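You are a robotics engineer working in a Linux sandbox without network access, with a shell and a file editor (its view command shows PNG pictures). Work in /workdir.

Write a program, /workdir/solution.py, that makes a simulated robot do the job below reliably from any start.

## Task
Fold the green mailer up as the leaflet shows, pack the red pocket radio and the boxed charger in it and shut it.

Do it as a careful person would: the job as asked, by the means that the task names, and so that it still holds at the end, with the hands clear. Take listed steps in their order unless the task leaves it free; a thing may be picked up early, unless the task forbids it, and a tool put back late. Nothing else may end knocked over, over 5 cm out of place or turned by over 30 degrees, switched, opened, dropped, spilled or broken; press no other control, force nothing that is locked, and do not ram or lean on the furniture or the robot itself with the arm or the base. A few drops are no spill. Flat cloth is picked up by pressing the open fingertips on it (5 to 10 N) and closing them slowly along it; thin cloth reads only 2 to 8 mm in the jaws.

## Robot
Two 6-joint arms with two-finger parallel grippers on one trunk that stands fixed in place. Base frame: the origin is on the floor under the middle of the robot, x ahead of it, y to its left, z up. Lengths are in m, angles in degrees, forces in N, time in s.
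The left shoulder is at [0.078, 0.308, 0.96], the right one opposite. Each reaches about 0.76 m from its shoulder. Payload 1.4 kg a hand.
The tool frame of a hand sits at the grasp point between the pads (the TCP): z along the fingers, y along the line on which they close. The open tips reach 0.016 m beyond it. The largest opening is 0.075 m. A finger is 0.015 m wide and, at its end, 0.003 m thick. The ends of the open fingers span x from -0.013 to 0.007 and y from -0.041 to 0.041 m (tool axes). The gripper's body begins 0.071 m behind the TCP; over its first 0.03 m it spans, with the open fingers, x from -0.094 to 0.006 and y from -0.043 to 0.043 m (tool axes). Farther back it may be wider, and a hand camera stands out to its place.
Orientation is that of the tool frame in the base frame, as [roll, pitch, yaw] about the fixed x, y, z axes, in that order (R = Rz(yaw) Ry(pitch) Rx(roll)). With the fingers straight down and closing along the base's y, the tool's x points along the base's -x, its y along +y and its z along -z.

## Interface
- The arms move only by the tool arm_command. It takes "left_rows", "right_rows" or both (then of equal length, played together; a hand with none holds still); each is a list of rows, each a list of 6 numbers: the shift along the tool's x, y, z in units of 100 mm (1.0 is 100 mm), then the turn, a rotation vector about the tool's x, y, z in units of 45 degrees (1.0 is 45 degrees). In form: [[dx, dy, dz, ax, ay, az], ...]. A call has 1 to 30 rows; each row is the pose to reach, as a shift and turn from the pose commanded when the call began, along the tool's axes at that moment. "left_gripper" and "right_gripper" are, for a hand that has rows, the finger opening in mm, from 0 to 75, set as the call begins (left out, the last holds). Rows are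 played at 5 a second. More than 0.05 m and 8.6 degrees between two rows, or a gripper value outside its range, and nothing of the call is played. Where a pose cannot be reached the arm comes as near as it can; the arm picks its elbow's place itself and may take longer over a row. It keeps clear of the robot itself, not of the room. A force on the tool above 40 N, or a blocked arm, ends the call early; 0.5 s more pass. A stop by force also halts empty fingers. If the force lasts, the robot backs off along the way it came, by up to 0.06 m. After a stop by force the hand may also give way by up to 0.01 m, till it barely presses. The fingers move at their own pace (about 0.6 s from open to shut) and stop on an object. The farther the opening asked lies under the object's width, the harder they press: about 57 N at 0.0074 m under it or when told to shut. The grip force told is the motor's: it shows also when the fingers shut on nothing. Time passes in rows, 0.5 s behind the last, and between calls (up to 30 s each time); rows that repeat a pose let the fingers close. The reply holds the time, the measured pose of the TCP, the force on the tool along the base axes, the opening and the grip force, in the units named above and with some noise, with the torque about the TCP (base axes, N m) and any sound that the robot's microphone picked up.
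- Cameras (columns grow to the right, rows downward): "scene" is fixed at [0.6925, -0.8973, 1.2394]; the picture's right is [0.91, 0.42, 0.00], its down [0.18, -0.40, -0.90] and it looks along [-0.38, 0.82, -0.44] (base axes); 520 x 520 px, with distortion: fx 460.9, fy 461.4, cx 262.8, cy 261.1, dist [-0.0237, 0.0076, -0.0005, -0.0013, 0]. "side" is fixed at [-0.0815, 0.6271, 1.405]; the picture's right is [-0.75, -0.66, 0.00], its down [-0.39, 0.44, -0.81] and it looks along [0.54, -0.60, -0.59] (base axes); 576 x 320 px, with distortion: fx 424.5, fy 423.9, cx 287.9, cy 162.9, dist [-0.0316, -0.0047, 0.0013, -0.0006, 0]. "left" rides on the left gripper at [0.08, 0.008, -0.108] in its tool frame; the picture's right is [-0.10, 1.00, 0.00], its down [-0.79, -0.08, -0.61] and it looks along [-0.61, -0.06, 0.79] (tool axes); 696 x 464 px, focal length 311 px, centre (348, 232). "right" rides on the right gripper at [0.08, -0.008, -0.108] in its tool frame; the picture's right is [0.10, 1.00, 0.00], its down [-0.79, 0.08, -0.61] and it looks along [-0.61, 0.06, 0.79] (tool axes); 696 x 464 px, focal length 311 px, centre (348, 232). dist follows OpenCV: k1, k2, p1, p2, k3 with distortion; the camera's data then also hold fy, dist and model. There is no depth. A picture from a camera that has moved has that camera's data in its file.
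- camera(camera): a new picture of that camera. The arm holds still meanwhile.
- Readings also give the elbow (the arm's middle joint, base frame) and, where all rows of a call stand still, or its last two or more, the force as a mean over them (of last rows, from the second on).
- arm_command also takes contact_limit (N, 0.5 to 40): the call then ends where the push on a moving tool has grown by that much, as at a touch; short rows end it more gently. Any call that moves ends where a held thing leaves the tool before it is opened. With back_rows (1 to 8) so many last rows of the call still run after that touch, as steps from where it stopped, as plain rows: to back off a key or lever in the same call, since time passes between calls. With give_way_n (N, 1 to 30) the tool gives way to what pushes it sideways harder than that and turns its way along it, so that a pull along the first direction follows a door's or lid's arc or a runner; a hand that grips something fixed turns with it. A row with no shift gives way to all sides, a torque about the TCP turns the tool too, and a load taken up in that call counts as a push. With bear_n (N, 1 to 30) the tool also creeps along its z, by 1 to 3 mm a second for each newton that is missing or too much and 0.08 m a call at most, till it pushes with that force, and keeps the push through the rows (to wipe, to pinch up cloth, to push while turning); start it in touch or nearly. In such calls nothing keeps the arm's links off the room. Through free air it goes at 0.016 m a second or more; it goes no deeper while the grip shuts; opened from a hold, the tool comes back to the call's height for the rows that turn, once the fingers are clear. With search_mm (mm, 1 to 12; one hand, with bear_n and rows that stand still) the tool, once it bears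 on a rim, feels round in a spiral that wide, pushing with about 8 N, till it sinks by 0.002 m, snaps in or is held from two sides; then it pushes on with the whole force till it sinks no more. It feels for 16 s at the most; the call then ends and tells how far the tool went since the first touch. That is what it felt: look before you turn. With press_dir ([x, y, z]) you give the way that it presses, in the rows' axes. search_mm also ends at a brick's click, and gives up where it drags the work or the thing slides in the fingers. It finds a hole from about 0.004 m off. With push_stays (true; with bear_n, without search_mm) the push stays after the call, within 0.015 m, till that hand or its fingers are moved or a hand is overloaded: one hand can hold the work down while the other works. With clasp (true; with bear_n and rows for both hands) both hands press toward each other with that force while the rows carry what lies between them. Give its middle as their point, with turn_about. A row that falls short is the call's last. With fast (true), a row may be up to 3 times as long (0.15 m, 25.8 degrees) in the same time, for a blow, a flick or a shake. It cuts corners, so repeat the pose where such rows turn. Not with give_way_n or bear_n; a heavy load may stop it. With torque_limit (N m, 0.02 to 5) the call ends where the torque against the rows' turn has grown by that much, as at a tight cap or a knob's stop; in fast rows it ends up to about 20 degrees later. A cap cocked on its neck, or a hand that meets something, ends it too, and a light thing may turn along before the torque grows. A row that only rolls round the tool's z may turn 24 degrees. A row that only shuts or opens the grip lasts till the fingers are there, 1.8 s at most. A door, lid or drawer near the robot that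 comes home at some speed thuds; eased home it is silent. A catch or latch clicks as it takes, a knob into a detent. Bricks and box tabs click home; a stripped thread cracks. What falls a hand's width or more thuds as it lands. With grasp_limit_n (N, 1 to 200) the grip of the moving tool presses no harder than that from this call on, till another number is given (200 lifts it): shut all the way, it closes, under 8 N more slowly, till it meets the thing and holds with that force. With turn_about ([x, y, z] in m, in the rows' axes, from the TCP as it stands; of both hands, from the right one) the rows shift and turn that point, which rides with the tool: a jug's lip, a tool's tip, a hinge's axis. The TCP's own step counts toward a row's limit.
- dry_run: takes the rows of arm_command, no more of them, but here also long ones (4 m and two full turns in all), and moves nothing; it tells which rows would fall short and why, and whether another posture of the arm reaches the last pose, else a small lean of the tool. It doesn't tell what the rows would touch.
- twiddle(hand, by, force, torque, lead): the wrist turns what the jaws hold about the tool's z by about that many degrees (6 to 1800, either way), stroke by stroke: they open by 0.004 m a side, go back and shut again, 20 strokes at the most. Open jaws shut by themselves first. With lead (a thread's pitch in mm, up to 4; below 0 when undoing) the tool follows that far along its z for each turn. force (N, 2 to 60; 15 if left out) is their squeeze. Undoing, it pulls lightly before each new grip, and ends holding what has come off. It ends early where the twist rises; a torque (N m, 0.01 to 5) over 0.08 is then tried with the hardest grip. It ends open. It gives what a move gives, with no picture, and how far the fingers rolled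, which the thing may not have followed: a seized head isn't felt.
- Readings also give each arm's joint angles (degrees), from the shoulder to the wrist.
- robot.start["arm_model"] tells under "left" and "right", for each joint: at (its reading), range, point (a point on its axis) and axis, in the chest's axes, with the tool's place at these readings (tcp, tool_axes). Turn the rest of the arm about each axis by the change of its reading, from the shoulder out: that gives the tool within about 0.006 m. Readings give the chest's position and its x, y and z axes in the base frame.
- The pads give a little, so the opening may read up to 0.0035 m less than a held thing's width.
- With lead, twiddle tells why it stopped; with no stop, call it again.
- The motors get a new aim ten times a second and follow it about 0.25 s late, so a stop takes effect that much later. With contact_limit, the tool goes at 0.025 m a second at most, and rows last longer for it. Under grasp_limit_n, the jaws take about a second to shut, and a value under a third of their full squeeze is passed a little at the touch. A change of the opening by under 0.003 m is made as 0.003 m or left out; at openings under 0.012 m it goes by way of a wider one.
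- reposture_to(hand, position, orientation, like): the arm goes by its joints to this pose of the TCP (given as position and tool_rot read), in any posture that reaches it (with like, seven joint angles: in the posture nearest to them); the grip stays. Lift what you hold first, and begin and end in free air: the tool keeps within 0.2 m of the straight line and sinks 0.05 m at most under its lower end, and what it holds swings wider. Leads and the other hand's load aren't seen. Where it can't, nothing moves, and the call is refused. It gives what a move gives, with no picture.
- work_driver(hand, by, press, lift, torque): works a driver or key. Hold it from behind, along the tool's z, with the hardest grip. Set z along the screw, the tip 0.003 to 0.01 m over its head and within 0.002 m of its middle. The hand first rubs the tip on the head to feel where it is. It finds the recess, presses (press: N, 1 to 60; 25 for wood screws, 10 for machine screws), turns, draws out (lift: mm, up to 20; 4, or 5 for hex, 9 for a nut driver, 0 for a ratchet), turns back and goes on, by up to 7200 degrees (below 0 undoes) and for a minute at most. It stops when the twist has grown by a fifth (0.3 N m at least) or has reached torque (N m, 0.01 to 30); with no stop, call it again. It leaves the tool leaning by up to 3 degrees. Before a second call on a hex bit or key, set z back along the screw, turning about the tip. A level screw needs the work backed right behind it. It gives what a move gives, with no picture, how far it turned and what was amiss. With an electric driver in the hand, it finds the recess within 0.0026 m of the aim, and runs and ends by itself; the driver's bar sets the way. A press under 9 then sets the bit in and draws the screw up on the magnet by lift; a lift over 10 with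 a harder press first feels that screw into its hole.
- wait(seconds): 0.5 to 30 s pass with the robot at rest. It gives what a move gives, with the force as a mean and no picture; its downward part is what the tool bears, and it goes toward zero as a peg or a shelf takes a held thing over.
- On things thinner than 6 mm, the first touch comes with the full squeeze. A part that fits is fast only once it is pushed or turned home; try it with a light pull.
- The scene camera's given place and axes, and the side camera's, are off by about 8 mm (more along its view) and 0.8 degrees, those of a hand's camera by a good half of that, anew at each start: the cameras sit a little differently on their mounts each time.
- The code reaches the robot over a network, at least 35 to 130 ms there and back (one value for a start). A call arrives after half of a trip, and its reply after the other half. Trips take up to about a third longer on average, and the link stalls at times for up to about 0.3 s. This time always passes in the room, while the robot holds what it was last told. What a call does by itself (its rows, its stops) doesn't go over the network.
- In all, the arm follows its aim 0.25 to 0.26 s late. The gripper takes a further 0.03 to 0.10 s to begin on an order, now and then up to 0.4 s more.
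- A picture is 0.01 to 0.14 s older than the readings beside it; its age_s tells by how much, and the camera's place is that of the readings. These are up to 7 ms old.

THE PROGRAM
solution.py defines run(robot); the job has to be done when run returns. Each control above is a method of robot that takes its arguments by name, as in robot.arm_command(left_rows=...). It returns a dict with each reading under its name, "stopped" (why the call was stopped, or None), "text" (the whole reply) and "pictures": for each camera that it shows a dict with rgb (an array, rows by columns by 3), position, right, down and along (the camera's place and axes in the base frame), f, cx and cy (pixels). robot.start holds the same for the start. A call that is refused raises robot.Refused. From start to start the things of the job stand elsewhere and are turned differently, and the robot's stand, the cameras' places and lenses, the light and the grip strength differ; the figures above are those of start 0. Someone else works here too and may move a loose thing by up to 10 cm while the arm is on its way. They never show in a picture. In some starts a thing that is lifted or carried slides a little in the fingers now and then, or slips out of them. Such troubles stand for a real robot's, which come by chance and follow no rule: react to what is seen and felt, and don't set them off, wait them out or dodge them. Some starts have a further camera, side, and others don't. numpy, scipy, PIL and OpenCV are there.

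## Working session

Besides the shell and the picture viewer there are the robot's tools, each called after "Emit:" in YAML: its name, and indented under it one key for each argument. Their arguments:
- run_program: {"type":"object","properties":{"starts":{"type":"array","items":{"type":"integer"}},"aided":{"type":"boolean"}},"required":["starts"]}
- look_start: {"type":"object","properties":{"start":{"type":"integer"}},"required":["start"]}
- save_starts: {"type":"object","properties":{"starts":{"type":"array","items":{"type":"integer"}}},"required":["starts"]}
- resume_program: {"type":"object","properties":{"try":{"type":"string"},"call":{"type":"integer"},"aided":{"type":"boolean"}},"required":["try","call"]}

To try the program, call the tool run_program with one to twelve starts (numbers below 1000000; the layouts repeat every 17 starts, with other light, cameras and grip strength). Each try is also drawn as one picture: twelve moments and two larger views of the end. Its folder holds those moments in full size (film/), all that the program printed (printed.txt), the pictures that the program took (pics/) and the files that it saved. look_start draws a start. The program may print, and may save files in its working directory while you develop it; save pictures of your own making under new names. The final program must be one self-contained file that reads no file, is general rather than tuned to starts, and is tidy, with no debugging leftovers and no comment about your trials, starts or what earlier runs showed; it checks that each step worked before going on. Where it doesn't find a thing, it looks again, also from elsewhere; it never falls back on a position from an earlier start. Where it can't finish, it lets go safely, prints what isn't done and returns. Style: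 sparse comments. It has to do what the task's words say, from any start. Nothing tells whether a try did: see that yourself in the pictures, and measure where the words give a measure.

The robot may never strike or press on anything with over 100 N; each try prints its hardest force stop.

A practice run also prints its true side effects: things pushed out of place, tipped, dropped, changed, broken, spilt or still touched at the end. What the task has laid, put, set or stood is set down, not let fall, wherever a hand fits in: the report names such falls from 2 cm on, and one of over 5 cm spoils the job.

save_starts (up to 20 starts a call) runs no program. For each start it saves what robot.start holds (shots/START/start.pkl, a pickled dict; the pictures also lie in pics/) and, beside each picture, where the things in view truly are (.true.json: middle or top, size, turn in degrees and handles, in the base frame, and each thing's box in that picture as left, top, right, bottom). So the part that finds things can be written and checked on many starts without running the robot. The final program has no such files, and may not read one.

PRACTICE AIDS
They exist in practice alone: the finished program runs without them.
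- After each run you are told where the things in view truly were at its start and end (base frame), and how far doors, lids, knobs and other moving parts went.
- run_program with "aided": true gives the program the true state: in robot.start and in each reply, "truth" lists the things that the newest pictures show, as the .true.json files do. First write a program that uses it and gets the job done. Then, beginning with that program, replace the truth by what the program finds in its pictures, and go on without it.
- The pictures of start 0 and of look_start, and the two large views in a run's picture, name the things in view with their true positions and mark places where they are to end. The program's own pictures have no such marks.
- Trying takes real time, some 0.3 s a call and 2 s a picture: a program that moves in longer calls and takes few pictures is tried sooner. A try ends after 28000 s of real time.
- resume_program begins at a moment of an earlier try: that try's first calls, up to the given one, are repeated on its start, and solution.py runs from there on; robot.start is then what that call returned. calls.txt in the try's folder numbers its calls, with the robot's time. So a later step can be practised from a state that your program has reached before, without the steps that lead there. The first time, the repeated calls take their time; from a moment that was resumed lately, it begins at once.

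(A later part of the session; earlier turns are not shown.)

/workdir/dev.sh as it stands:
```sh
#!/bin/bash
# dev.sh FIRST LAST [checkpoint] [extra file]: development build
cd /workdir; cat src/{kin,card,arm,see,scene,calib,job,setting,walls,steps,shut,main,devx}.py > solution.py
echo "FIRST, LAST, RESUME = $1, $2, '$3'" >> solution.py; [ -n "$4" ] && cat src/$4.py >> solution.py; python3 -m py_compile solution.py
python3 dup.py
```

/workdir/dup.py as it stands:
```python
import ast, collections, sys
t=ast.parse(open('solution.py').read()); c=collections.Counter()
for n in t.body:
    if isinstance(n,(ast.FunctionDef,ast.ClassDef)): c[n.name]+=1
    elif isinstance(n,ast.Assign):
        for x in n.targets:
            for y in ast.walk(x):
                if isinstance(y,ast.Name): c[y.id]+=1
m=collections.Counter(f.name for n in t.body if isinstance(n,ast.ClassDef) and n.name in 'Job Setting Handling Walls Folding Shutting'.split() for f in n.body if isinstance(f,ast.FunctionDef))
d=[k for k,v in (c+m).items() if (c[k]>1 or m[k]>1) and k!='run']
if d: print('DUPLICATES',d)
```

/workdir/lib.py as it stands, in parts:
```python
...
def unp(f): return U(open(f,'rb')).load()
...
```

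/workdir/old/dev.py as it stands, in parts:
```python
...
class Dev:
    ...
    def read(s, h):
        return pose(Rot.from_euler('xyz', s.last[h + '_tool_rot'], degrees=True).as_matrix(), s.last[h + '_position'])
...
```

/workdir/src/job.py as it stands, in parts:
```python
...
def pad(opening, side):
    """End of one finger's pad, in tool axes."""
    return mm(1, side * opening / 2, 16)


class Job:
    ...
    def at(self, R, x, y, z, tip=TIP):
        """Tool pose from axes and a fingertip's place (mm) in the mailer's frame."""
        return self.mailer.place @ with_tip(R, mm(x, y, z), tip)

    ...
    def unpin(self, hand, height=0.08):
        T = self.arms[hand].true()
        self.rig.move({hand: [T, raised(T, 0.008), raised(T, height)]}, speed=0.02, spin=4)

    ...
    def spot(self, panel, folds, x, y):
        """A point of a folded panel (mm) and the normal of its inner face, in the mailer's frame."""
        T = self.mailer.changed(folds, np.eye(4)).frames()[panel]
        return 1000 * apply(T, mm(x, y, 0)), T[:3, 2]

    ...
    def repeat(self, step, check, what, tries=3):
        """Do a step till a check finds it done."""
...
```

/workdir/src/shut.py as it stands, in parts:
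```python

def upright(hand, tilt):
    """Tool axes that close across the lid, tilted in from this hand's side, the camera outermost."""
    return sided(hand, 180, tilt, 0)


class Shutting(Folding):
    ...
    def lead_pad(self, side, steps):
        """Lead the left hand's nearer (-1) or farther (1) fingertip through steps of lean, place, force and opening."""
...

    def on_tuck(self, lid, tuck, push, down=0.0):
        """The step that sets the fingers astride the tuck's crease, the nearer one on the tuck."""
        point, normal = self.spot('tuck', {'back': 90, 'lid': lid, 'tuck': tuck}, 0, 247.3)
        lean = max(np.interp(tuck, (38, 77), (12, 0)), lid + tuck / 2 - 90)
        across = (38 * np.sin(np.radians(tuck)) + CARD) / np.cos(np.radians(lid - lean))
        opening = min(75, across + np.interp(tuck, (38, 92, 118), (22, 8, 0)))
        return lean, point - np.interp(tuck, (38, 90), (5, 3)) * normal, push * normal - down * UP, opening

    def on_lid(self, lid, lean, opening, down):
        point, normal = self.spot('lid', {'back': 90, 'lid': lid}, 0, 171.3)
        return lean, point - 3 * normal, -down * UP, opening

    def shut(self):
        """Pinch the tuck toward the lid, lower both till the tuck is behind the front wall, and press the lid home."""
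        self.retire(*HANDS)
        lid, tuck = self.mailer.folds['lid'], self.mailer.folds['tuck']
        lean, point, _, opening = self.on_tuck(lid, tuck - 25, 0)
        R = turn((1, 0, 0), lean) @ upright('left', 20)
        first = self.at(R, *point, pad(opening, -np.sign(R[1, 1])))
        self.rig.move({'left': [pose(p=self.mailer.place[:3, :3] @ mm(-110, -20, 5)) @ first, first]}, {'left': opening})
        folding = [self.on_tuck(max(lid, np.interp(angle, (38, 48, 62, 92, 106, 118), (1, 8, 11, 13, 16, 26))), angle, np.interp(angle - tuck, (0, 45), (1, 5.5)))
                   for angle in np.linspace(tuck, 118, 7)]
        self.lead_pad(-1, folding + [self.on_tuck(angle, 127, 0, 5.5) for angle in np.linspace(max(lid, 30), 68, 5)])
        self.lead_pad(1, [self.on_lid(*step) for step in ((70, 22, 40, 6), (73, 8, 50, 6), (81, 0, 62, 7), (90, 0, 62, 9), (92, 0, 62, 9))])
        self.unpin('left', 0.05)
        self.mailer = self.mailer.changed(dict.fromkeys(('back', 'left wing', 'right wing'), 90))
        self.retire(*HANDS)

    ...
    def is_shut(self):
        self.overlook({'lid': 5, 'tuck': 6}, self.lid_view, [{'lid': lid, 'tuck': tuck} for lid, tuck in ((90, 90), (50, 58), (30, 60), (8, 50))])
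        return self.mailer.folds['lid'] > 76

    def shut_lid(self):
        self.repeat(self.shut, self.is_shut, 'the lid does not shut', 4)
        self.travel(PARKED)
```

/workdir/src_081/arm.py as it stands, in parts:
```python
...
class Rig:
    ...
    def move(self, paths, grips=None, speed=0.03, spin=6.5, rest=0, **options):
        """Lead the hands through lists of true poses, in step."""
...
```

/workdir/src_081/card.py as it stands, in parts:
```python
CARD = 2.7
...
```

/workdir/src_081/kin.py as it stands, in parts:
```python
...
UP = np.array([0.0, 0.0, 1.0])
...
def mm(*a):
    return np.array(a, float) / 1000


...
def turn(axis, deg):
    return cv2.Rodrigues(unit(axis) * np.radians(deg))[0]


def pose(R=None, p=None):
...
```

Emit:
resume_program:
  try: "081_start40"
  call: 322
  aided: true

```text
start 40: the program ran to its end; ended at 693 s after 35 calls; force stops 0; side effects: none; picture: runs/083_start40/film.png
truly, at the start (base frame, m): green mailer middle [0.548, -0.133, 0.741], turned 53.0 degrees; red pocket radio middle [0.703, -0.307, 0.749], turned -6.0 degrees; green mailer inside top [0.545, -0.13, 0.743], turned 53.0 degrees; boxed charger middle [0.511, 0.251, 0.748], turned 159.0 degrees; green mailer tuck flap middle [0.361, 0.01, 0.741], turned to -0.0 degrees (shut 90.0, open 0.0); green mailer lid middle [0.421, -0.036, 0.741], turned to -0.0 degrees (shut 90.0, open 0.0); green mailer right lid wing middle [0.484, 0.046, 0.741], turned to 0.0 degrees (shut 90.0, open 0.0); green mailer left back ear middle [0.417, -0.174, 0.741], turned to 0.0 degrees (shut 90.0, open 0.0); green mailer left lid wing middle [0.358, -0.118, 0.741], turned to 0.0 degrees (shut 90.0, open 0.0); green mailer left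 inner wall middle [0.435, -0.281, 0.741], turned to -0.0 degrees (shut 90.0, open 0.0); green mailer left wall top middle [0.454, -0.256, 0.741], turned to -0.0 degrees (shut 90.0, open 0.0); green mailer left outer wall middle [0.474, -0.23, 0.741], turned to -0.0 degrees (shut 90.0, open 0.0); green mailer back wall middle [0.484, -0.084, 0.741], turned to -0.0 degrees (shut 90.0, open 0.0); green mailer right back ear middle [0.553, 0.004, 0.741], turned to 0.0 degrees (shut 90.0, open 0.0); green mailer left front ear middle [0.543, -0.27, 0.741], turned to -0.0 degrees (shut 90.0, open 0.0); green mailer right outer wall middle [0.622, -0.036, 0.741], turned to -0.0 degrees (shut 90.0, open 0.0)
truly, at the end (base frame, m): green mailer middle [0.394, -0.036, 0.742], turned -91.0 degrees; red pocket radio middle [0.703, -0.307, 0.749], turned -6.0 degrees; green mailer inside top [0.398, -0.036, 0.743], turned -91.0 degrees; boxed charger middle [0.506, 0.367, 0.748], turned -172.0 degrees; green mailer left wall top middle [0.395, 0.054, 0.799], turned to 94.9 degrees (shut 90.0, open 0.0); green mailer left front ear middle [0.366, 0.054, 0.769], turned to 89.4 degrees (shut 90.0, open 0.0); green mailer right front ear middle [0.364, -0.126, 0.769], turned to 88.5 degrees (shut 90.0, open 0.0); green mailer left lid wing middle [0.45, 0.066, 0.85], turned to 0.9 degrees (shut 90.0, open 0.0); green mailer right lid wing middle [0.449, -0.14, 0.85], turned to 0.2 degrees (shut 90.0, open 0.0); green mailer left outer wall middle [0.395, 0.057, 0.771], turned to 89.5 degrees (shut 90.0, open 0.0); green mailer left inner wall middle [0.395, 0.05, 0.771], turned to 84.4 degrees (shut 90.0, open 0.0); green mailer left back ear middle [0.425, 0.054, 0.77], turned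 to 89.4 degrees (shut 90.0, open 0.0); green mailer right back ear middle [0.424, -0.13, 0.77], turned to 80.1 degrees (shut 90.0, open 0.0); green mailer right outer wall middle [0.393, -0.159, 0.742], turned to 0.7 degrees (shut 90.0, open 0.0); green mailer right wall top middle [0.393, -0.191, 0.742], turned to 0.1 degrees (shut 90.0, open 0.0); green mailer front wall middle [0.342, -0.036, 0.77], turned to 89.0 degrees (shut 90.0, open 0.0)
truly, parts that move: green mailer tuck flap turns from 90 (shut) to 0 (open) degrees: -0 at the start, -1 to 0.5 on the way, -0.9 at the end; green mailer lid turns from 90 (shut) to 0 (open) degrees: -0 at the start, -2.5 to 6.3 on the way, -0.9 at the end; green mailer right lid wing turns from 90 (shut) to 0 (open) degrees: 0 at the start, -0.1 to 0.2 on the way, 0.2 at the end; green mailer left back ear turns from 90 (shut) to 0 (open) degrees: 0 at the start, -23.4 to 157.2 on the way, 89.4 at the end; green mailer left lid wing turns from 90 (shut) to 0 (open) degrees: 0 at the start, 0 to 1.3 on the way, 0.9 at the end; green mailer left inner wall turns from 90 (shut) to 0 (open) degrees: -0 at the start, -0.3 to 109.3 on the way, 84.4 at the end; green mailer left wall top turns from 90 (shut) to 0 (open) degrees: -0 at the start, -0.3 to 110.7 on the way, 94.9 at the end; green mailer left outer wall turns from 90 (shut) to 0 (open) degrees: -0 at the start, -0 to 90.4 on the way, 89.5 at the end
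from 081_start40/ck_left_bent.pkl
DONE 357 95
```

```bash
cd /workdir && ls -d runs/08[2-9]* && for d in runs/08[2-9]*; do echo $d; ls -l --time-style=+%T $d/log.txt; cut -c1-190 $d/log.txt; done
```

```text
runs/082_start41
runs/083_start40
runs/082_start41
-rw-r--r-- 1 agent agent 1815 16:33:41 runs/082_start41/log.txt
#572 --- shutting the lid t0
#577 w lean12 w49/48.8 grip0.1 err[-2. -1. -3.] lid 4 tuck 38 box [376. -29.] r[-51. 150.]
#580 w lean8 w51/51.7 grip0.1 err[-2. -3. -3.] lid 11 tuck 48 box [376. -29.] r[-51. 150.]
#583 w lean4 w52/51.7 grip0.1 err[-3. -1. -1.] lid 13 tuck 58 box [376. -29.] r[-51. 150.]
#586 w lean0 w52/51.7 grip0.1 err[-3. -0. -1.] lid 14 tuck 72 box [376. -29.] r[-51. 150.]
#589 w lean0 w50/49.0 grip0.3 err[-4.  2.  1.] lid 14 tuck 87 box [376. -29.] r[-51. 150.]
#592 w lean0 w45/46.0 grip0.2 err[-3.  9.  2.] lid 12 tuck 108 box [376. -29.] r[-51. 150.]
#595 w lean0 w40/40.0 grip0.2 err[ 0. 17.  6.] lid 8 tuck 126 box [376. -29.] r[-51. 150.]
#596 STOP stopped in row 7 (left hand): the held thing left the tool; the commanded pose is now the measured o
#602 w lean4 w37/36.0 grip2.7 err[ 4. 11.  1.] lid 18 tuck 135 box [375. -30.] r[-52. 149.]
#605 w lean13 w37/36.2 grip3.6 err[4. 9. 2.] lid 29 tuck 135 box [375. -30.] r[-52. 149.]
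#608 w lean22 w37/36.2 grip3.5 err[ 3.  1. -2.] lid 48 tuck 131 box [375. -30.] r[-52. 149.]
#611 w lean32 w37/36.0 grip3.2 err[ 1. -4. -3.] lid 60 tuck 129 box [371. -29.] r[-52. 149.]
#614 w lean42 w37/36.2 grip3.7 err[-0. -5. -4.] lid 71 tuck 128 box [370. -28.] r[-52. 150.]
#617 w lean22 w40/38.5 grip3.3 err[-2. -5. -9.] lid 76 tuck 116 box [370. -28.] r[-52. 150.]
#620 w lean8 w50/50.5 grip0.3 err[-2. -2. -9.] lid 79 tuck 99 box [371. -27.] r[-52. 150.]
#623 w lean0 w62/62.5 grip0.3 err[-3.  3. -5.] lid 83 tuck 96 box [372. -27.] r[-52. 150.]
#626 w lean0 w62/62.5 grip0.3 err[-2.  3. -3.] lid 91 tuck 88 box [372. -27.] r[-53. 150.]
#629 w lean0 w62/62.5 grip0.2 err[-2.  3. -0.] lid 91 tuck 88 box [372. -27.] r[-53. 150.]
#634 SEEN [359. -30.] -90 moved [-5.  1.] -1 mis 0.618>0.022 err [-13.0, -3.0, -1] l=82/91 t=90/88
#635 ck 10 call 635
runs/083_start40
-rw-r--r-- 1 agent agent 771 16:48:11 runs/083_start40/log.txt
#322 --- the left side wall t0
#333 roll (55, 12, 48, 165, 24, 1) lag [-2.  1. -2.] F [ 1.  1. -1.]
#334 roll (54, 14, 48, 134, 26, 2) lag [-4.  2. -3.] F [ 1.  1. -0.]
#335 roll (46, 18, 48, 110, 31, 3) lag [-3.  0. -3.] F [ 1.  2. -0.]
#336 roll (43, 20, 48, 94.5, 32, 5) lag [-1. -0. -2.] F [-2.  6.  2.]
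#337 roll (28, 22, 48, 94.5, 26, 4, 3.5) lag [-1. -3.  2.] F [-2.  3.  4.]
#338 roll (19, 24, 40, 94.5, 23, 2, 3.5) lag [-1. -3.  1.] F [-1.  3.  4.]
#339 roll (8, 26, 33, 94.5, 19, 1, 3) lag [-0. -3. -0.] F [-1.  2.  3.]
#344 heard: click
#345 opened 30 pinched 22 [89.6, 81.2, 99.1] tab X86.79 z1.64 w9.4 clicks 1 f89.0 b87.8 [-91.3 -16.3  10.4]
#357 SEEN [390. -32.] -89 moved [-2. -0.] 0 mis 0.047>0.011 err [-4.0, 4.0, 2] f=87/89 b=88/-99
#357 ck 6 call 357
```

```bash
cd /workdir && python3 - <<'E'
p='src/shut.py'; s=open(p).read()
a=s.index("    def on_tuck("); b=s.index("    def on_lid(")
s=s[:a]+'''    def on_tuck(self, lid, tuck, bend=0.0, lower=0.0):
        """The step astride the tuck's crease in which the nearer fingertip exerts these moments (N mm) on tuck and lid."""
        point, normal = self.spot('tuck', {'back': 90, 'lid': lid, 'tuck': tuck}, 0, 209.3 + PINCH)
        sin, cos = np.sin(np.radians(tuck)), np.cos(np.radians(tuck))
        force = bend / PINCH * normal + (lower - bend - 100 * cos * bend / PINCH) / (100 * sin) * np.cross(normal, (1, 0, 0))
        lean = max(np.interp(tuck, (38, 77), (12, 0)), lid + tuck / 2 - 90)
        opening = (PINCH * sin + CARD) / np.cos(np.radians(lid - lean)) + np.interp(tuck, (38, 92, 118), (22, 8, 0))
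        return lean, point - np.interp(tuck, (38, 90), (5, 3)) * normal, force, min(75, opening)

'''+s[b:]
s=s.replace("0, 171.3)","0, 209.3 - PINCH)")
s=s.replace("def upright(","PINCH = 38\n\n\ndef upright(",1)
a=s.index("        lean, point, _, opening = self.on_tuck"); b=s.index("        self.lead_pad(1,")
s=s[:a]+'''        lean, point, _, opening = self.on_tuck(lid, max(10, tuck - 25))
        R = turn((1, 0, 0), lean) @ upright('left', 20)
        first = self.at(R, *point, pad(opening, -np.sign(R[1, 1])))
        self.rig.move({'left': [pose(p=self.mailer.place[:3, :3] @ mm(-110, -20, 5)) @ first, first]}, {'left': opening})
        steps = []
        for angle in np.linspace(tuck, 118, 7):
            sunk = max(lid, np.interp(angle, (38, 48, 62, 92, 106, 118), (1, 8, 11, 13, 16, 26)))
            steps.append(self.on_tuck(sunk, angle, np.interp(angle - tuck, (0, 45), (30, 190)), min(290, 20 * (sunk - lid))))
        self.lead_pad(-1, steps + [self.on_tuck(angle, 127, 0, 290) for angle in np.linspace(max(lid, 30), 68, 5)])
'''+s[b:]
s=s.replace("(90, 0, 62, 9), (92, 0, 62, 9)","(90, 0, 62, 8), (92, 0, 62, 8)")
open(p,'w').write(s)
E
cat > src/y3.py <<'E'
def shut_lid(job):
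    LP = Shutting.lead_pad
    def spoil(s, side, steps):
        if side < 0:
            LP(s, side, steps[:8]); s.rig.move({}, {'left': 75}, rest=2); s.unpin('left', 0.06)
        else:
            LP(s, 1, [s.on_lid(l, 0, 0, d) for l, d in ((0, 0), (25, 3), (45, 6), (65, 6), (80, 7), (88, 8))])
    Shutting.lead_pad = spoil; job.shut(); Shutting.lead_pad = LP
    job.is_shut()
    job.repeat(job.shut, job.is_shut, 'the lid does not shut', 2)
Shutting.shut_lid = shut_lid
E
python3 - <<'E'
exec(open('/workdir/lib.py').read())
job,n=unp('/workdir/runs/081_start41/ck_9.pkl')
for a in ((1,39,30,0),(8,52,76,140),(13,92,190,240),(26,118,190,290),(30,127,0,290),(68,127,0,290),(50,62,30,0),(50,90,140,0),(50,118,190,0)): print(a,job.on_tuck(*a))
E
./dev.sh -1 0 081_start41/ck_9.pkl y3
```

```text
(1, 39, 30, 0) (np.float64(11.692307692307692), array([  0.  ,  29.03, 191.53]), array([ 0.  ,  0.33, -1.62]), np.float64(48.82516307205009))
(8, 52, 76, 140) (np.float64(7.692307692307692), array([  0.  ,   6.8 , 181.14]), array([ 0.  , -0.35, -2.11]), np.float64(51.01524973760442))
(13, 92, 190, 240) (np.float64(0.0), array([  0.  ,  -8.58, 149.75]), array([ 0.  ,  0.64, -5.  ]), np.float64(49.74681971135001))
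(26, 118, 190, 290) (np.float64(0.0), array([  0.  , -17.2 , 120.15]), array([ 0.  ,  1.82, -6.01]), np.float64(40.3340550350871))
(30, 127, 0, 290) (3.5, array([  0.  , -16.21, 112.05]), array([ 0.  , -1.42, -3.34]), np.float64(36.928014835230506))
(68, 127, 0, 290) (41.5, array([  0.  , -34.38,  59.23]), array([ 0.  ,  0.94, -3.51]), np.float64(36.928014835230506))
(50, 62, 30, 0) (np.float64(4.615384615384615), array([  0.  , -61.96, 113.07]), array([ 0.  ,  1.  , -0.45]), np.float64(67.3935065558542))
(50, 90, 140, 0) (5.0, array([  0.  , -51.93,  96.35]), array([ 0.  ,  3.72, -1.3 ]), np.float64(66.0770105071035))
(50, 118, 190, 0) (19.0, array([  0.  , -36.04,  86.98]), array([ 0.  ,  4.79, -1.54]), np.float64(42.29280386564551))
DUPLICATES ['Shutting']
```

```bash
cd /workdir && sed -i 's/LP(s, 1, \[s.on_lid(l, 0, 0, d) for l, d in ((0, 0), /s.rig.move({"left": s.at(upright("left", 20), 0, 85, 175)}, {"left": 0}); LP(s, 1, [s.on_lid(l, 0, 0, d) for l, d in ((-20, 0), (0, 0), /' src/y3.py && ./dev.sh -1 0 081_start41/ck_9.pkl y3
```

```text
DUPLICATES ['Shutting']
```

Emit:
resume_program:
  try: "081_start41"
  call: 572
  aided: true

```text
start 41: the program ran to its end; ended at 1215 s after 113 calls; force stops 0; side effects: none; picture: runs/084_start41/film.png
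truly, at the start (base frame, m): green mailer middle [0.309, -0.064, 0.741], turned 143.0 degrees; red pocket radio middle [0.282, -0.352, 0.749], turned -169.0 degrees; green mailer inside top [0.307, -0.067, 0.743], turned 143.0 degrees; boxed charger middle [0.287, 0.228, 0.748], turned 105.0 degrees; green mailer left back ear middle [0.352, -0.194, 0.741], turned to 0.0 degrees (shut 90.0, open 0.0); green mailer left lid wing middle [0.296, -0.253, 0.741], turned to 0.0 degrees (shut 90.0, open 0.0); green mailer left outer wall middle [0.408, -0.137, 0.741], turned to -0.0 degrees (shut 90.0, open 0.0); green mailer back wall middle [0.261, -0.128, 0.741], turned to -0.0 degrees (shut 90.0, open 0.0); green mailer left wall top middle [0.434, -0.156, 0.741], turned to -0.0 degrees (shut 90.0, open 0.0); green mailer lid middle [0.214, -0.192, 0.741], turned to -0.0 degrees (shut 90.0, open 0.0); green mailer left inner wall middle [0.459, -0.175, 0.741], turned to -0.0 degrees (shut 90.0, open 0.0); green mailer right front ear middle [0.267, 0.067, 0.741], turned to -0.0 degrees (shut 90.0, open 0.0); green mailer tuck flap middle [0.169, -0.252, 0.741], turned to -0.0 degrees (shut 90.0, open 0.0); green mailer right outer wall middle [0.211, 0.01, 0.741], turned to -0.0 degrees (shut 90.0, open 0.0); green mailer right wall top middle [0.185, 0.029, 0.741], turned to -0.0 degrees (shut 90.0, open 0.0); green mailer left front ear middle [0.447, -0.068, 0.741], turned to -0.0 degrees (shut 90.0, open 0.0)
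truly, at the end (base frame, m): green mailer left wall top middle [0.322, 0.065, 0.799], turned to 94.3 degrees (shut 90.0, open 0.0); green mailer right wall top middle [0.319, -0.116, 0.799], turned to 94.7 degrees (shut 90.0, open 0.0); green mailer left lid wing middle [0.323, 0.056, 0.776], turned to 92.4 degrees (shut 90.0, open 0.0); green mailer left outer wall middle [0.322, 0.068, 0.771], turned to 89.5 degrees (shut 90.0, open 0.0); green mailer left inner wall middle [0.322, 0.061, 0.771], turned to 85.0 degrees (shut 90.0, open 0.0); green mailer right lid wing middle [0.32, -0.106, 0.776], turned to 92.7 degrees (shut 90.0, open 0.0); green mailer right outer wall middle [0.319, -0.119, 0.771], turned to 89.6 degrees (shut 90.0, open 0.0); green mailer right inner wall middle [0.319, -0.112, 0.771], turned to 84.5 degrees (shut 90.0, open 0.0); green mailer lid middle [0.321, -0.025, 0.797], turned to 91.3 degrees (shut 90.0, open 0.0); green mailer front wall middle [0.268, -0.025, 0.77], turned to 89.1 degrees (shut 90.0, open 0.0); green mailer tuck flap middle [0.271, -0.025, 0.769], turned to 88.2 degrees (shut 90.0, open 0.0); green mailer back wall middle [0.371, -0.026, 0.771], turned to 91.3 degrees (shut 90.0, open 0.0); leaflet middle [0.527, 0.32, 0.873], turned -80.0 degrees
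truly, parts that move: green mailer left back ear turns from 90 (shut) to 0 (open) degrees: 0 at the start, 0 to 0 on the way, 0 at the end; green mailer left lid wing turns from 90 (shut) to 0 (open) degrees: 0 at the start, 0 to 92.5 on the way, 92.4 at the end; green mailer left outer wall turns from 90 (shut) to 0 (open) degrees: -0 at the start, -0 to 89.6 on the way, 89.5 at the end; green mailer back wall turns from 90 (shut) to 0 (open) degrees: -0 at the start, -0 to 91.3 on the way, 91.3 at the end; green mailer left wall top turns from 90 (shut) to 0 (open) degrees: -0 at the start, -0 to 94.3 on the way, 94.3 at the end; green mailer lid turns from 90 (shut) to 0 (open) degrees: -0 at the start, -0 to 91.3 on the way, 91.3 at the end; green mailer left inner wall turns from 90 (shut) to 0 (open) degrees: -0 at the start, -0 to 85 on the way, 85 at the end; green mailer right front ear turns from 90 (shut) to 0 (open) degrees: -0 at the start, -0 to 89.4 on the way, 89.4 at the end
from 081_start41/ck_9.pkl
DONE 685 173
```

```bash
cd /workdir && d=$(ls -d runs/* | tail -1) && echo $d && cut -c1-150 $d/log.txt | sed 's/ r\[.*//'
```

```text
runs/084_start41
#572 --- shutting the lid t0
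#577 w lean12 w49/48.8 grip0.2 err[-3.  2. -3.] lid 3 tuck 38 box [376. -29.]
#580 w lean8 w51/51.7 grip0.1 err[-3. -1. -1.] lid 11 tuck 44 box [376. -29.]
#583 w lean4 w52/51.7 grip0.1 err[-3. -1. -0.] lid 13 tuck 56 box [374. -30.]
#586 w lean0 w52/51.7 grip0.3 err[-4. -2. -0.] lid 15 tuck 70 box [374. -30.]
#589 w lean0 w50/49.0 grip0.0 err[-3. -4. -0.] lid 16 tuck 85 box [374. -30.]
#592 w lean0 w45/46.0 grip0.8 err[-3. -2. -1.] lid 19 tuck 103 box [374. -30.]
#595 w lean0 w40/40.3 grip0.9 err[-4.  0. -3.] lid 27 tuck 121 box [375. -30.]
#598 w lean4 w37/35.0 grip2.6 err[-1. -0.  2.] lid 28 tuck 128 box [374. -30.]
#604 w lean0 w0/0.0 grip0.1 err[-1. -0.  0.] lid 12 tuck 68 box [374. -30.]
#607 w lean0 w0/0.0 grip0.1 err[ 0. -0. -3.] lid 12 tuck 68 box [374. -30.]
#610 w lean0 w0/0.0 grip0.1 err[-4.  3. -7.] lid 15 tuck 68 box [367. -30.]
#613 w lean0 w0/0.0 grip0.1 err[-3.  5. -8.] lid 18 tuck 68 box [347. -29.]
#616 w lean0 w0/0.0 grip0.0 err[-2.  2. -6.] lid 19 tuck 68 box [326. -29.]
#619 w lean0 w0/0.0 grip0.0 err[-2.  5.  6.] lid 21 tuck 68 box [324. -29.]
#622 w lean0 w0/0.0 grip0.1 err[-2.  5. 14.] lid 22 tuck 68 box [324. -29.]
#627 SEEN [309. -31.] -91 moved [-56.  -0.] -3 mis 1.834>0.127 err [-12.0, -3.0, 0] l=14/12 t=65/68
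#632 w lean4 w53/53.5 grip0.1 err[-2.  4. -2.] lid 12 tuck 68 box [321. -28.]
#635 w lean1 w53/53.5 grip0.2 err[-2.  3. -3.] lid 13 tuck 75 box [321. -28.]
#638 w lean0 w52/53.5 grip0.7 err[-2.  2. -2.] lid 14 tuck 83 box [321. -28.]
#641 w lean0 w50/50.5 grip0.3 err[-1.  1. -4.] lid 15 tuck 95 box [321. -28.]
#644 w lean0 w47/47.5 grip0.1 err[-2.  1. -2.] lid 16 tuck 102 box [321. -28.]
#647 w lean0 w43/44.5 grip0.5 err[-2. -0. -4.] lid 22 tuck 109 box [321. -28.]
#650 w lean0 w40/39.0 grip0.9 err[-0.  2.  0.] lid 24 tuck 118 box [322. -28.]
#653 w lean4 w37/36.5 grip3.2 err[ 2. -7.  4.] lid 29 tuck 120 box [316. -30.]
#656 w lean13 w37/36.5 grip3.1 err[ 2. -7.  5.] lid 38 tuck 120 box [316. -30.]
#659 w lean22 w37/36.5 grip3.1 err[ 0. -5.  2.] lid 49 tuck 122 box [317. -30.]
#662 w lean32 w37/36.5 grip2.8 err[ 2.  2. -3.] lid 62 tuck 121 box [325. -32.]
#665 w lean42 w37/36.5 grip2.1 err[ 3.  2. -1.] lid 70 tuck 121 box [325. -32.]
#668 w lean22 w40/38.7 grip4.0 err[ 3.  0. -5.] lid 75 tuck 102 box [325. -31.]
#671 w lean8 w50/50.0 grip0.1 err[-3. -1. -6.] lid 78 tuck 100 box [322. -27.]
#674 w lean0 w62/62.0 grip0.8 err[-5.  2. -3.] lid 82 tuck 96 box [321. -26.]
#677 w lean0 w62/62.0 grip0.8 err[-5.  1. -3.] lid 91 tuck 88 box [320. -25.]
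#680 w lean0 w62/62.0 grip1.1 err[-5.  2. -0.] lid 91 tuck 88 box [320. -25.]
#685 SEEN [308. -30.] -92 moved [-1.  1.] -1 mis 0.475>0.022 err [-12.0, -5.0, -1] l=92/91 t=90/88
#685 ck 10 call 685
```

```bash
cd /workdir && python3 - <<'E'
p='src/shut.py'; s=open(p).read()
s=s.replace("""        self.lead_pad(-1, steps + [self.on_tuck(angle, 127, 0, 290) for angle in np.linspace(max(lid, 30), 68, 5)])
""","""        for angle in np.linspace(max(lid, 30), 68, 5):
            lean, point, _, opening = self.on_tuck(angle, 127)
            steps.append((lean, point, 290 / (point[1] - 51.4) * UP, opening))
        self.lead_pad(-1, steps)
""")
open(p,'w').write(s)
E
cat > src/y3.py <<'E'
def shut_lid(job):
    LP = Shutting.lead_pad
    def spoil(s, side, steps):
        if side < 0:
            LP(s, side, steps[:11]); s.rig.move({}, {'left': 75}, rest=2); s.unpin('left', 0.09)
        else:
            s.rig.move({"left": s.at(upright("left", 20), 0, 35, 175)}, {"left": 0}); LP(s, 1, [s.on_lid(l, 0, 0, d) for l, d in ((20, 0), (35, 3), (50, 6), (65, 6), (80, 7), (88, 8))])
    Shutting.lead_pad = spoil; job.shut(); Shutting.lead_pad = LP
    job.is_shut()
    job.repeat(job.shut, job.is_shut, 'the lid does not shut', 2)
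Shutting.shut_lid = shut_lid
E
./dev.sh -1 0 081_start41/ck_9.pkl y3
```

```text
DUPLICATES ['Shutting']
```

Emit:
resume_program:
  try: "081_start41"
  call: 572
  aided: true

```text
start 41: the program ran to its end; ended at 1261 s after 178 calls; force stops 0; side effects: none; picture: runs/085_start41/film.png
truly, at the start (base frame, m): green mailer middle [0.309, -0.064, 0.741], turned 143.0 degrees; red pocket radio middle [0.282, -0.352, 0.749], turned -169.0 degrees; green mailer inside top [0.307, -0.067, 0.743], turned 143.0 degrees; boxed charger middle [0.287, 0.228, 0.748], turned 105.0 degrees; green mailer left back ear middle [0.352, -0.194, 0.741], turned to 0.0 degrees (shut 90.0, open 0.0); green mailer left lid wing middle [0.296, -0.253, 0.741], turned to 0.0 degrees (shut 90.0, open 0.0); green mailer left outer wall middle [0.408, -0.137, 0.741], turned to -0.0 degrees (shut 90.0, open 0.0); green mailer back wall middle [0.261, -0.128, 0.741], turned to -0.0 degrees (shut 90.0, open 0.0); green mailer left wall top middle [0.434, -0.156, 0.741], turned to -0.0 degrees (shut 90.0, open 0.0); green mailer lid middle [0.214, -0.192, 0.741], turned to -0.0 degrees (shut 90.0, open 0.0); green mailer left inner wall middle [0.459, -0.175, 0.741], turned to -0.0 degrees (shut 90.0, open 0.0); green mailer right front ear middle [0.267, 0.067, 0.741], turned to -0.0 degrees (shut 90.0, open 0.0); green mailer tuck flap middle [0.169, -0.252, 0.741], turned to -0.0 degrees (shut 90.0, open 0.0); green mailer right outer wall middle [0.211, 0.01, 0.741], turned to -0.0 degrees (shut 90.0, open 0.0); green mailer right wall top middle [0.185, 0.029, 0.741], turned to -0.0 degrees (shut 90.0, open 0.0); green mailer left front ear middle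 [0.447, -0.068, 0.741], turned to -0.0 degrees (shut 90.0, open 0.0)
truly, at the end (base frame, m): green mailer middle [0.413, -0.031, 0.741], turned -96.0 degrees; red pocket radio middle [0.421, -0.019, 0.752], turned -95.0 degrees; green mailer inside top [0.417, -0.031, 0.743], turned -96.0 degrees; boxed charger middle [0.414, -0.047, 0.769], turned 85.0 degrees; green mailer tuck flap middle [0.36, -0.025, 0.849], turned to 58.5 degrees (shut 90.0, open 0.0); green mailer right lid wing middle [0.401, -0.111, 0.812], turned to 92.8 degrees (shut 90.0, open 0.0); green mailer left lid wing middle [0.419, 0.05, 0.812], turned to 92.4 degrees (shut 90.0, open 0.0); green mailer right wall top middle [0.403, -0.12, 0.799], turned to 94.7 degrees (shut 90.0, open 0.0); green mailer left wall top middle [0.423, 0.059, 0.799], turned to 94.2 degrees (shut 90.0, open 0.0); green mailer right outer wall middle [0.403, -0.124, 0.771], turned to 89.6 degrees (shut 90.0, open 0.0); green mailer lid middle [0.423, -0.032, 0.829], turned to 52.4 degrees (shut 90.0, open 0.0); green mailer right inner wall middle [0.403, -0.116, 0.771], turned to 84.5 degrees (shut 90.0, open 0.0); green mailer left outer wall middle [0.423, 0.062, 0.771], turned to 89.6 degrees (shut 90.0, open 0.0); green mailer front wall middle [0.362, -0.025, 0.77], turned to 90.8 degrees (shut 90.0, open 0.0); green mailer back wall middle [0.463, -0.036, 0.771], turned to 91.2 degrees (shut 90.0, open 0.0); leaflet middle [0.527, 0.32, 0.873], turned -80.0 degrees
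truly, parts that move: green mailer left back ear turns from 90 (shut) to 0 (open) degrees: 0 at the start, 0 to 0 on the way, 0 at the end; green mailer left lid wing turns from 90 (shut) to 0 (open) degrees: 0 at the start, 0 to 92.5 on the way, 92.4 at the end; green mailer left outer wall turns from 90 (shut) to 0 (open) degrees: -0 at the start, -0 to 89.6 on the way, 89.6 at the end; green mailer back wall turns from 90 (shut) to 0 (open) degrees: -0 at the start, -0 to 91.3 on the way, 91.2 at the end; green mailer left wall top turns from 90 (shut) to 0 (open) degrees: -0 at the start, -0 to 94.3 on the way, 94.2 at the end; green mailer lid turns from 90 (shut) to 0 (open) degrees: -0 at the start, -0 to 86.1 on the way, 52.4 at the end; green mailer left inner wall turns from 90 (shut) to 0 (open) degrees: -0 at the start, -0 to 85 on the way, 85 at the end; green mailer right front ear turns from 90 (shut) to 0 (open) degrees: -0 at the start, -0 to 89.4 on the way, 89.4 at the end
from 081_start41/ck_9.pkl
  #608 left hand out of reach, approached as far as the arm can: row 1 (row 1: the arm can't take that pose from this
#692 AGAIN the lid does not shut
#750 AGAIN the lid does not shut
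#750 TROUBLE in shutting the lid: the lid does not shut
```

```bash
cd /workdir && d=$(ls -d runs/* | tail -1) && echo $d && cut -c1-150 $d/log.txt | sed 's/ r\[.*//' | tail -n +8
```

```text
runs/085_start41
#595 w lean0 w40/40.3 grip1.1 err[-3.  2. -1.] lid 24 tuck 122 box [375. -29.]
#598 w lean4 w37/37.0 grip1.1 err[-0.  5.  2.] lid 21 tuck 132 box [373. -30.]
#601 w lean13 w37/37.0 grip2.1 err[-0.  5.  3.] lid 31 tuck 132 box [373. -30.]
#604 w lean22 w37/37.2 grip2.8 err[-0.  3.  3.] lid 41 tuck 132 box [373. -30.]
#607 w lean32 w37/37.5 grip3.2 err[-1.  2.  3.] lid 52 tuck 131 box [373. -30.]
#608 left hand out of reach, approached as far as the arm can: row 1 (row 1: the arm can't take that pose from this posture; short by 0.0 m and 4.0 de
#614 w lean0 w0/12.0 grip0.1 err[-0.  1. -0.] lid 25 tuck 71 box [374. -30.]
#617 w lean0 w0/0.5 grip0.0 err[-2.  4. -5.] lid 34 tuck 71 box [374. -31.]
#620 w lean0 w0/0.5 grip0.0 err[-2.  3. -6.] lid 51 tuck 71 box [373. -30.]
#623 w lean0 w0/0.5 grip0.0 err[-1.  2. -1.] lid 62 tuck 71 box [368. -31.]
#626 w lean0 w0/0.5 grip0.0 err[-1.  1. -4.] lid 82 tuck 70 box [368. -31.]
#629 w lean0 w0/0.5 grip0.1 err[-1.  1.  2.] lid 84 tuck 62 box [367. -31.]
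#634 SEEN [356. -35.] -87 moved [-8. -4.] 2 mis 0.812>0.025 err [-10.0, -4.0, 0] l=45/47 t=64/62
#639 w lean4 w64/63.8 grip0.1 err[ 1.  5. -1.] lid 47 tuck 62 box [366. -31.]
#642 w lean1 w67/66.8 grip0.2 err[0. 4. 1.] lid 47 tuck 69 box [366. -31.]
#645 w lean0 w68/67.0 grip0.2 err[-0.  4. -1.] lid 48 tuck 80 box [366. -31.]
#648 w lean1 w65/66.8 grip0.1 err[-1.  6. -1.] lid 51 tuck 81 box [373. -32.]
#651 w lean5 w58/58.0 grip0.1 err[-3.  9. -1.] lid 53 tuck 83 box [382. -32.]
#654 w lean10 w50/52.0 grip0.2 err[-2. 10.  2.] lid 53 tuck 84 box [386. -32.]
#657 w lean14 w42/41.5 grip0.4 err[-1.  9.  2.] lid 54 tuck 85 box [394. -33.]
#660 w lean19 w37/35.7 grip0.7 err[ -3.  -8. -10.] lid 67 tuck 74 box [394. -33.]
#663 w lean24 w37/35.7 grip0.1 err[-3. -6. -5.] lid 67 tuck 74 box [394. -33.]
#666 w lean30 w37/35.7 grip0.3 err[-4. -3. -2.] lid 69 tuck 74 box [394. -33.]
#669 w lean36 w37/35.7 grip0.2 err[-4. -2. -3.] lid 73 tuck 74 box [394. -33.]
#672 w lean42 w37/35.7 grip0.5 err[-4. -1. -4.] lid 77 tuck 74 box [394. -33.]
#675 w lean22 w40/40.0 grip0.4 err[ -4.  -4. -12.] lid 82 tuck 70 box [392. -32.]
#678 w lean8 w50/50.0 grip0.4 err[-6. -2. -9.] lid 82 tuck 69 box [391. -32.]
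#681 w lean0 w62/62.0 grip0.3 err[-6.  3. -3.] lid 84 tuck 62 box [391. -31.]
#684 w lean0 w62/62.0 grip0.0 err[-5.  3.  3.] lid 86 tuck 51 box [391. -31.]
#687 w lean0 w62/62.0 grip0.3 err[-5.  4.  5.] lid 86 tuck 50 box [391. -31.]
#692 SEEN [378. -36.] -94 moved [22. -1.] -7 mis 0.386>0.021 err [-12.0, -5.0, -1] l=50/52 t=60/59
#692 AGAIN the lid does not shut
#697 w lean5 w67/67.3 grip0.0 err[-1.  5. -0.] lid 52 tuck 59 box [390. -31.]
#700 w lean2 w71/71.2 grip0.3 err[ 1.  6. -0.] lid 52 tuck 67 box [390. -31.]
#703 w lean0 w74/74.2 grip0.0 err[1. 5. 0.] lid 52 tuck 77 box [390. -31.]
#706 w lean5 w67/66.8 grip0.0 err[-1.  9.  0.] lid 54 tuck 79 box [400. -31.]
#709 w lean10 w59/58.0 grip0.6 err[-0. 11.  3.] lid 56 tuck 82 box [407. -32.]
#712 w lean15 w51/52.0 grip0.2 err[-0. 14.  3.] lid 57 tuck 82 box [415. -33.]
#715 w lean19 w42/43.0 grip0.2 err[-0. 10.  1.] lid 59 tuck 83 box [418. -33.]
#718 w lean24 w37/37.2 grip0.8 err[ -4. -10. -12.] lid 72 tuck 74 box [417. -33.]
#721 w lean28 w37/37.2 grip0.1 err[-5. -8. -9.] lid 73 tuck 74 box [417. -33.]
#724 w lean33 w37/37.2 grip0.3 err[-4. -5. -5.] lid 73 tuck 74 box [417. -33.]
#727 w lean37 w37/37.2 grip0.5 err[-2. -1. -5.] lid 75 tuck 74 box [417. -33.]
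#730 w lean42 w37/37.2 grip0.1 err[-2.  0. -6.] lid 79 tuck 74 box [417. -33.]
#733 w lean22 w40/40.3 grip0.8 err[ -4.  -5. -13.] lid 83 tuck 68 box [413. -31.]
#736 w lean8 w50/50.3 grip0.1 err[-6. -3. -9.] lid 83 tuck 67 box [413. -31.]
#739 w lean0 w62/62.5 grip0.0 err[-6.  1. -4.] lid 84 tuck 62 box [413. -31.]
#742 w lean0 w62/62.2 grip0.0 err[-5.  2.  3.] lid 86 tuck 51 box [413. -31.]
#745 w lean0 w62/62.2 grip0.0 err[-5.  2.  5.] lid 86 tuck 49 box [413. -31.]
#750 SEEN [401. -36.] -97 moved [23. -0.] -3 mis 0.434>0.024 err [-12.0, -5.0, -1] l=49/52 t=61/58
#750 AGAIN the lid does not shut
#750 TROUBLE in shutting the lid: the lid does not shut
```

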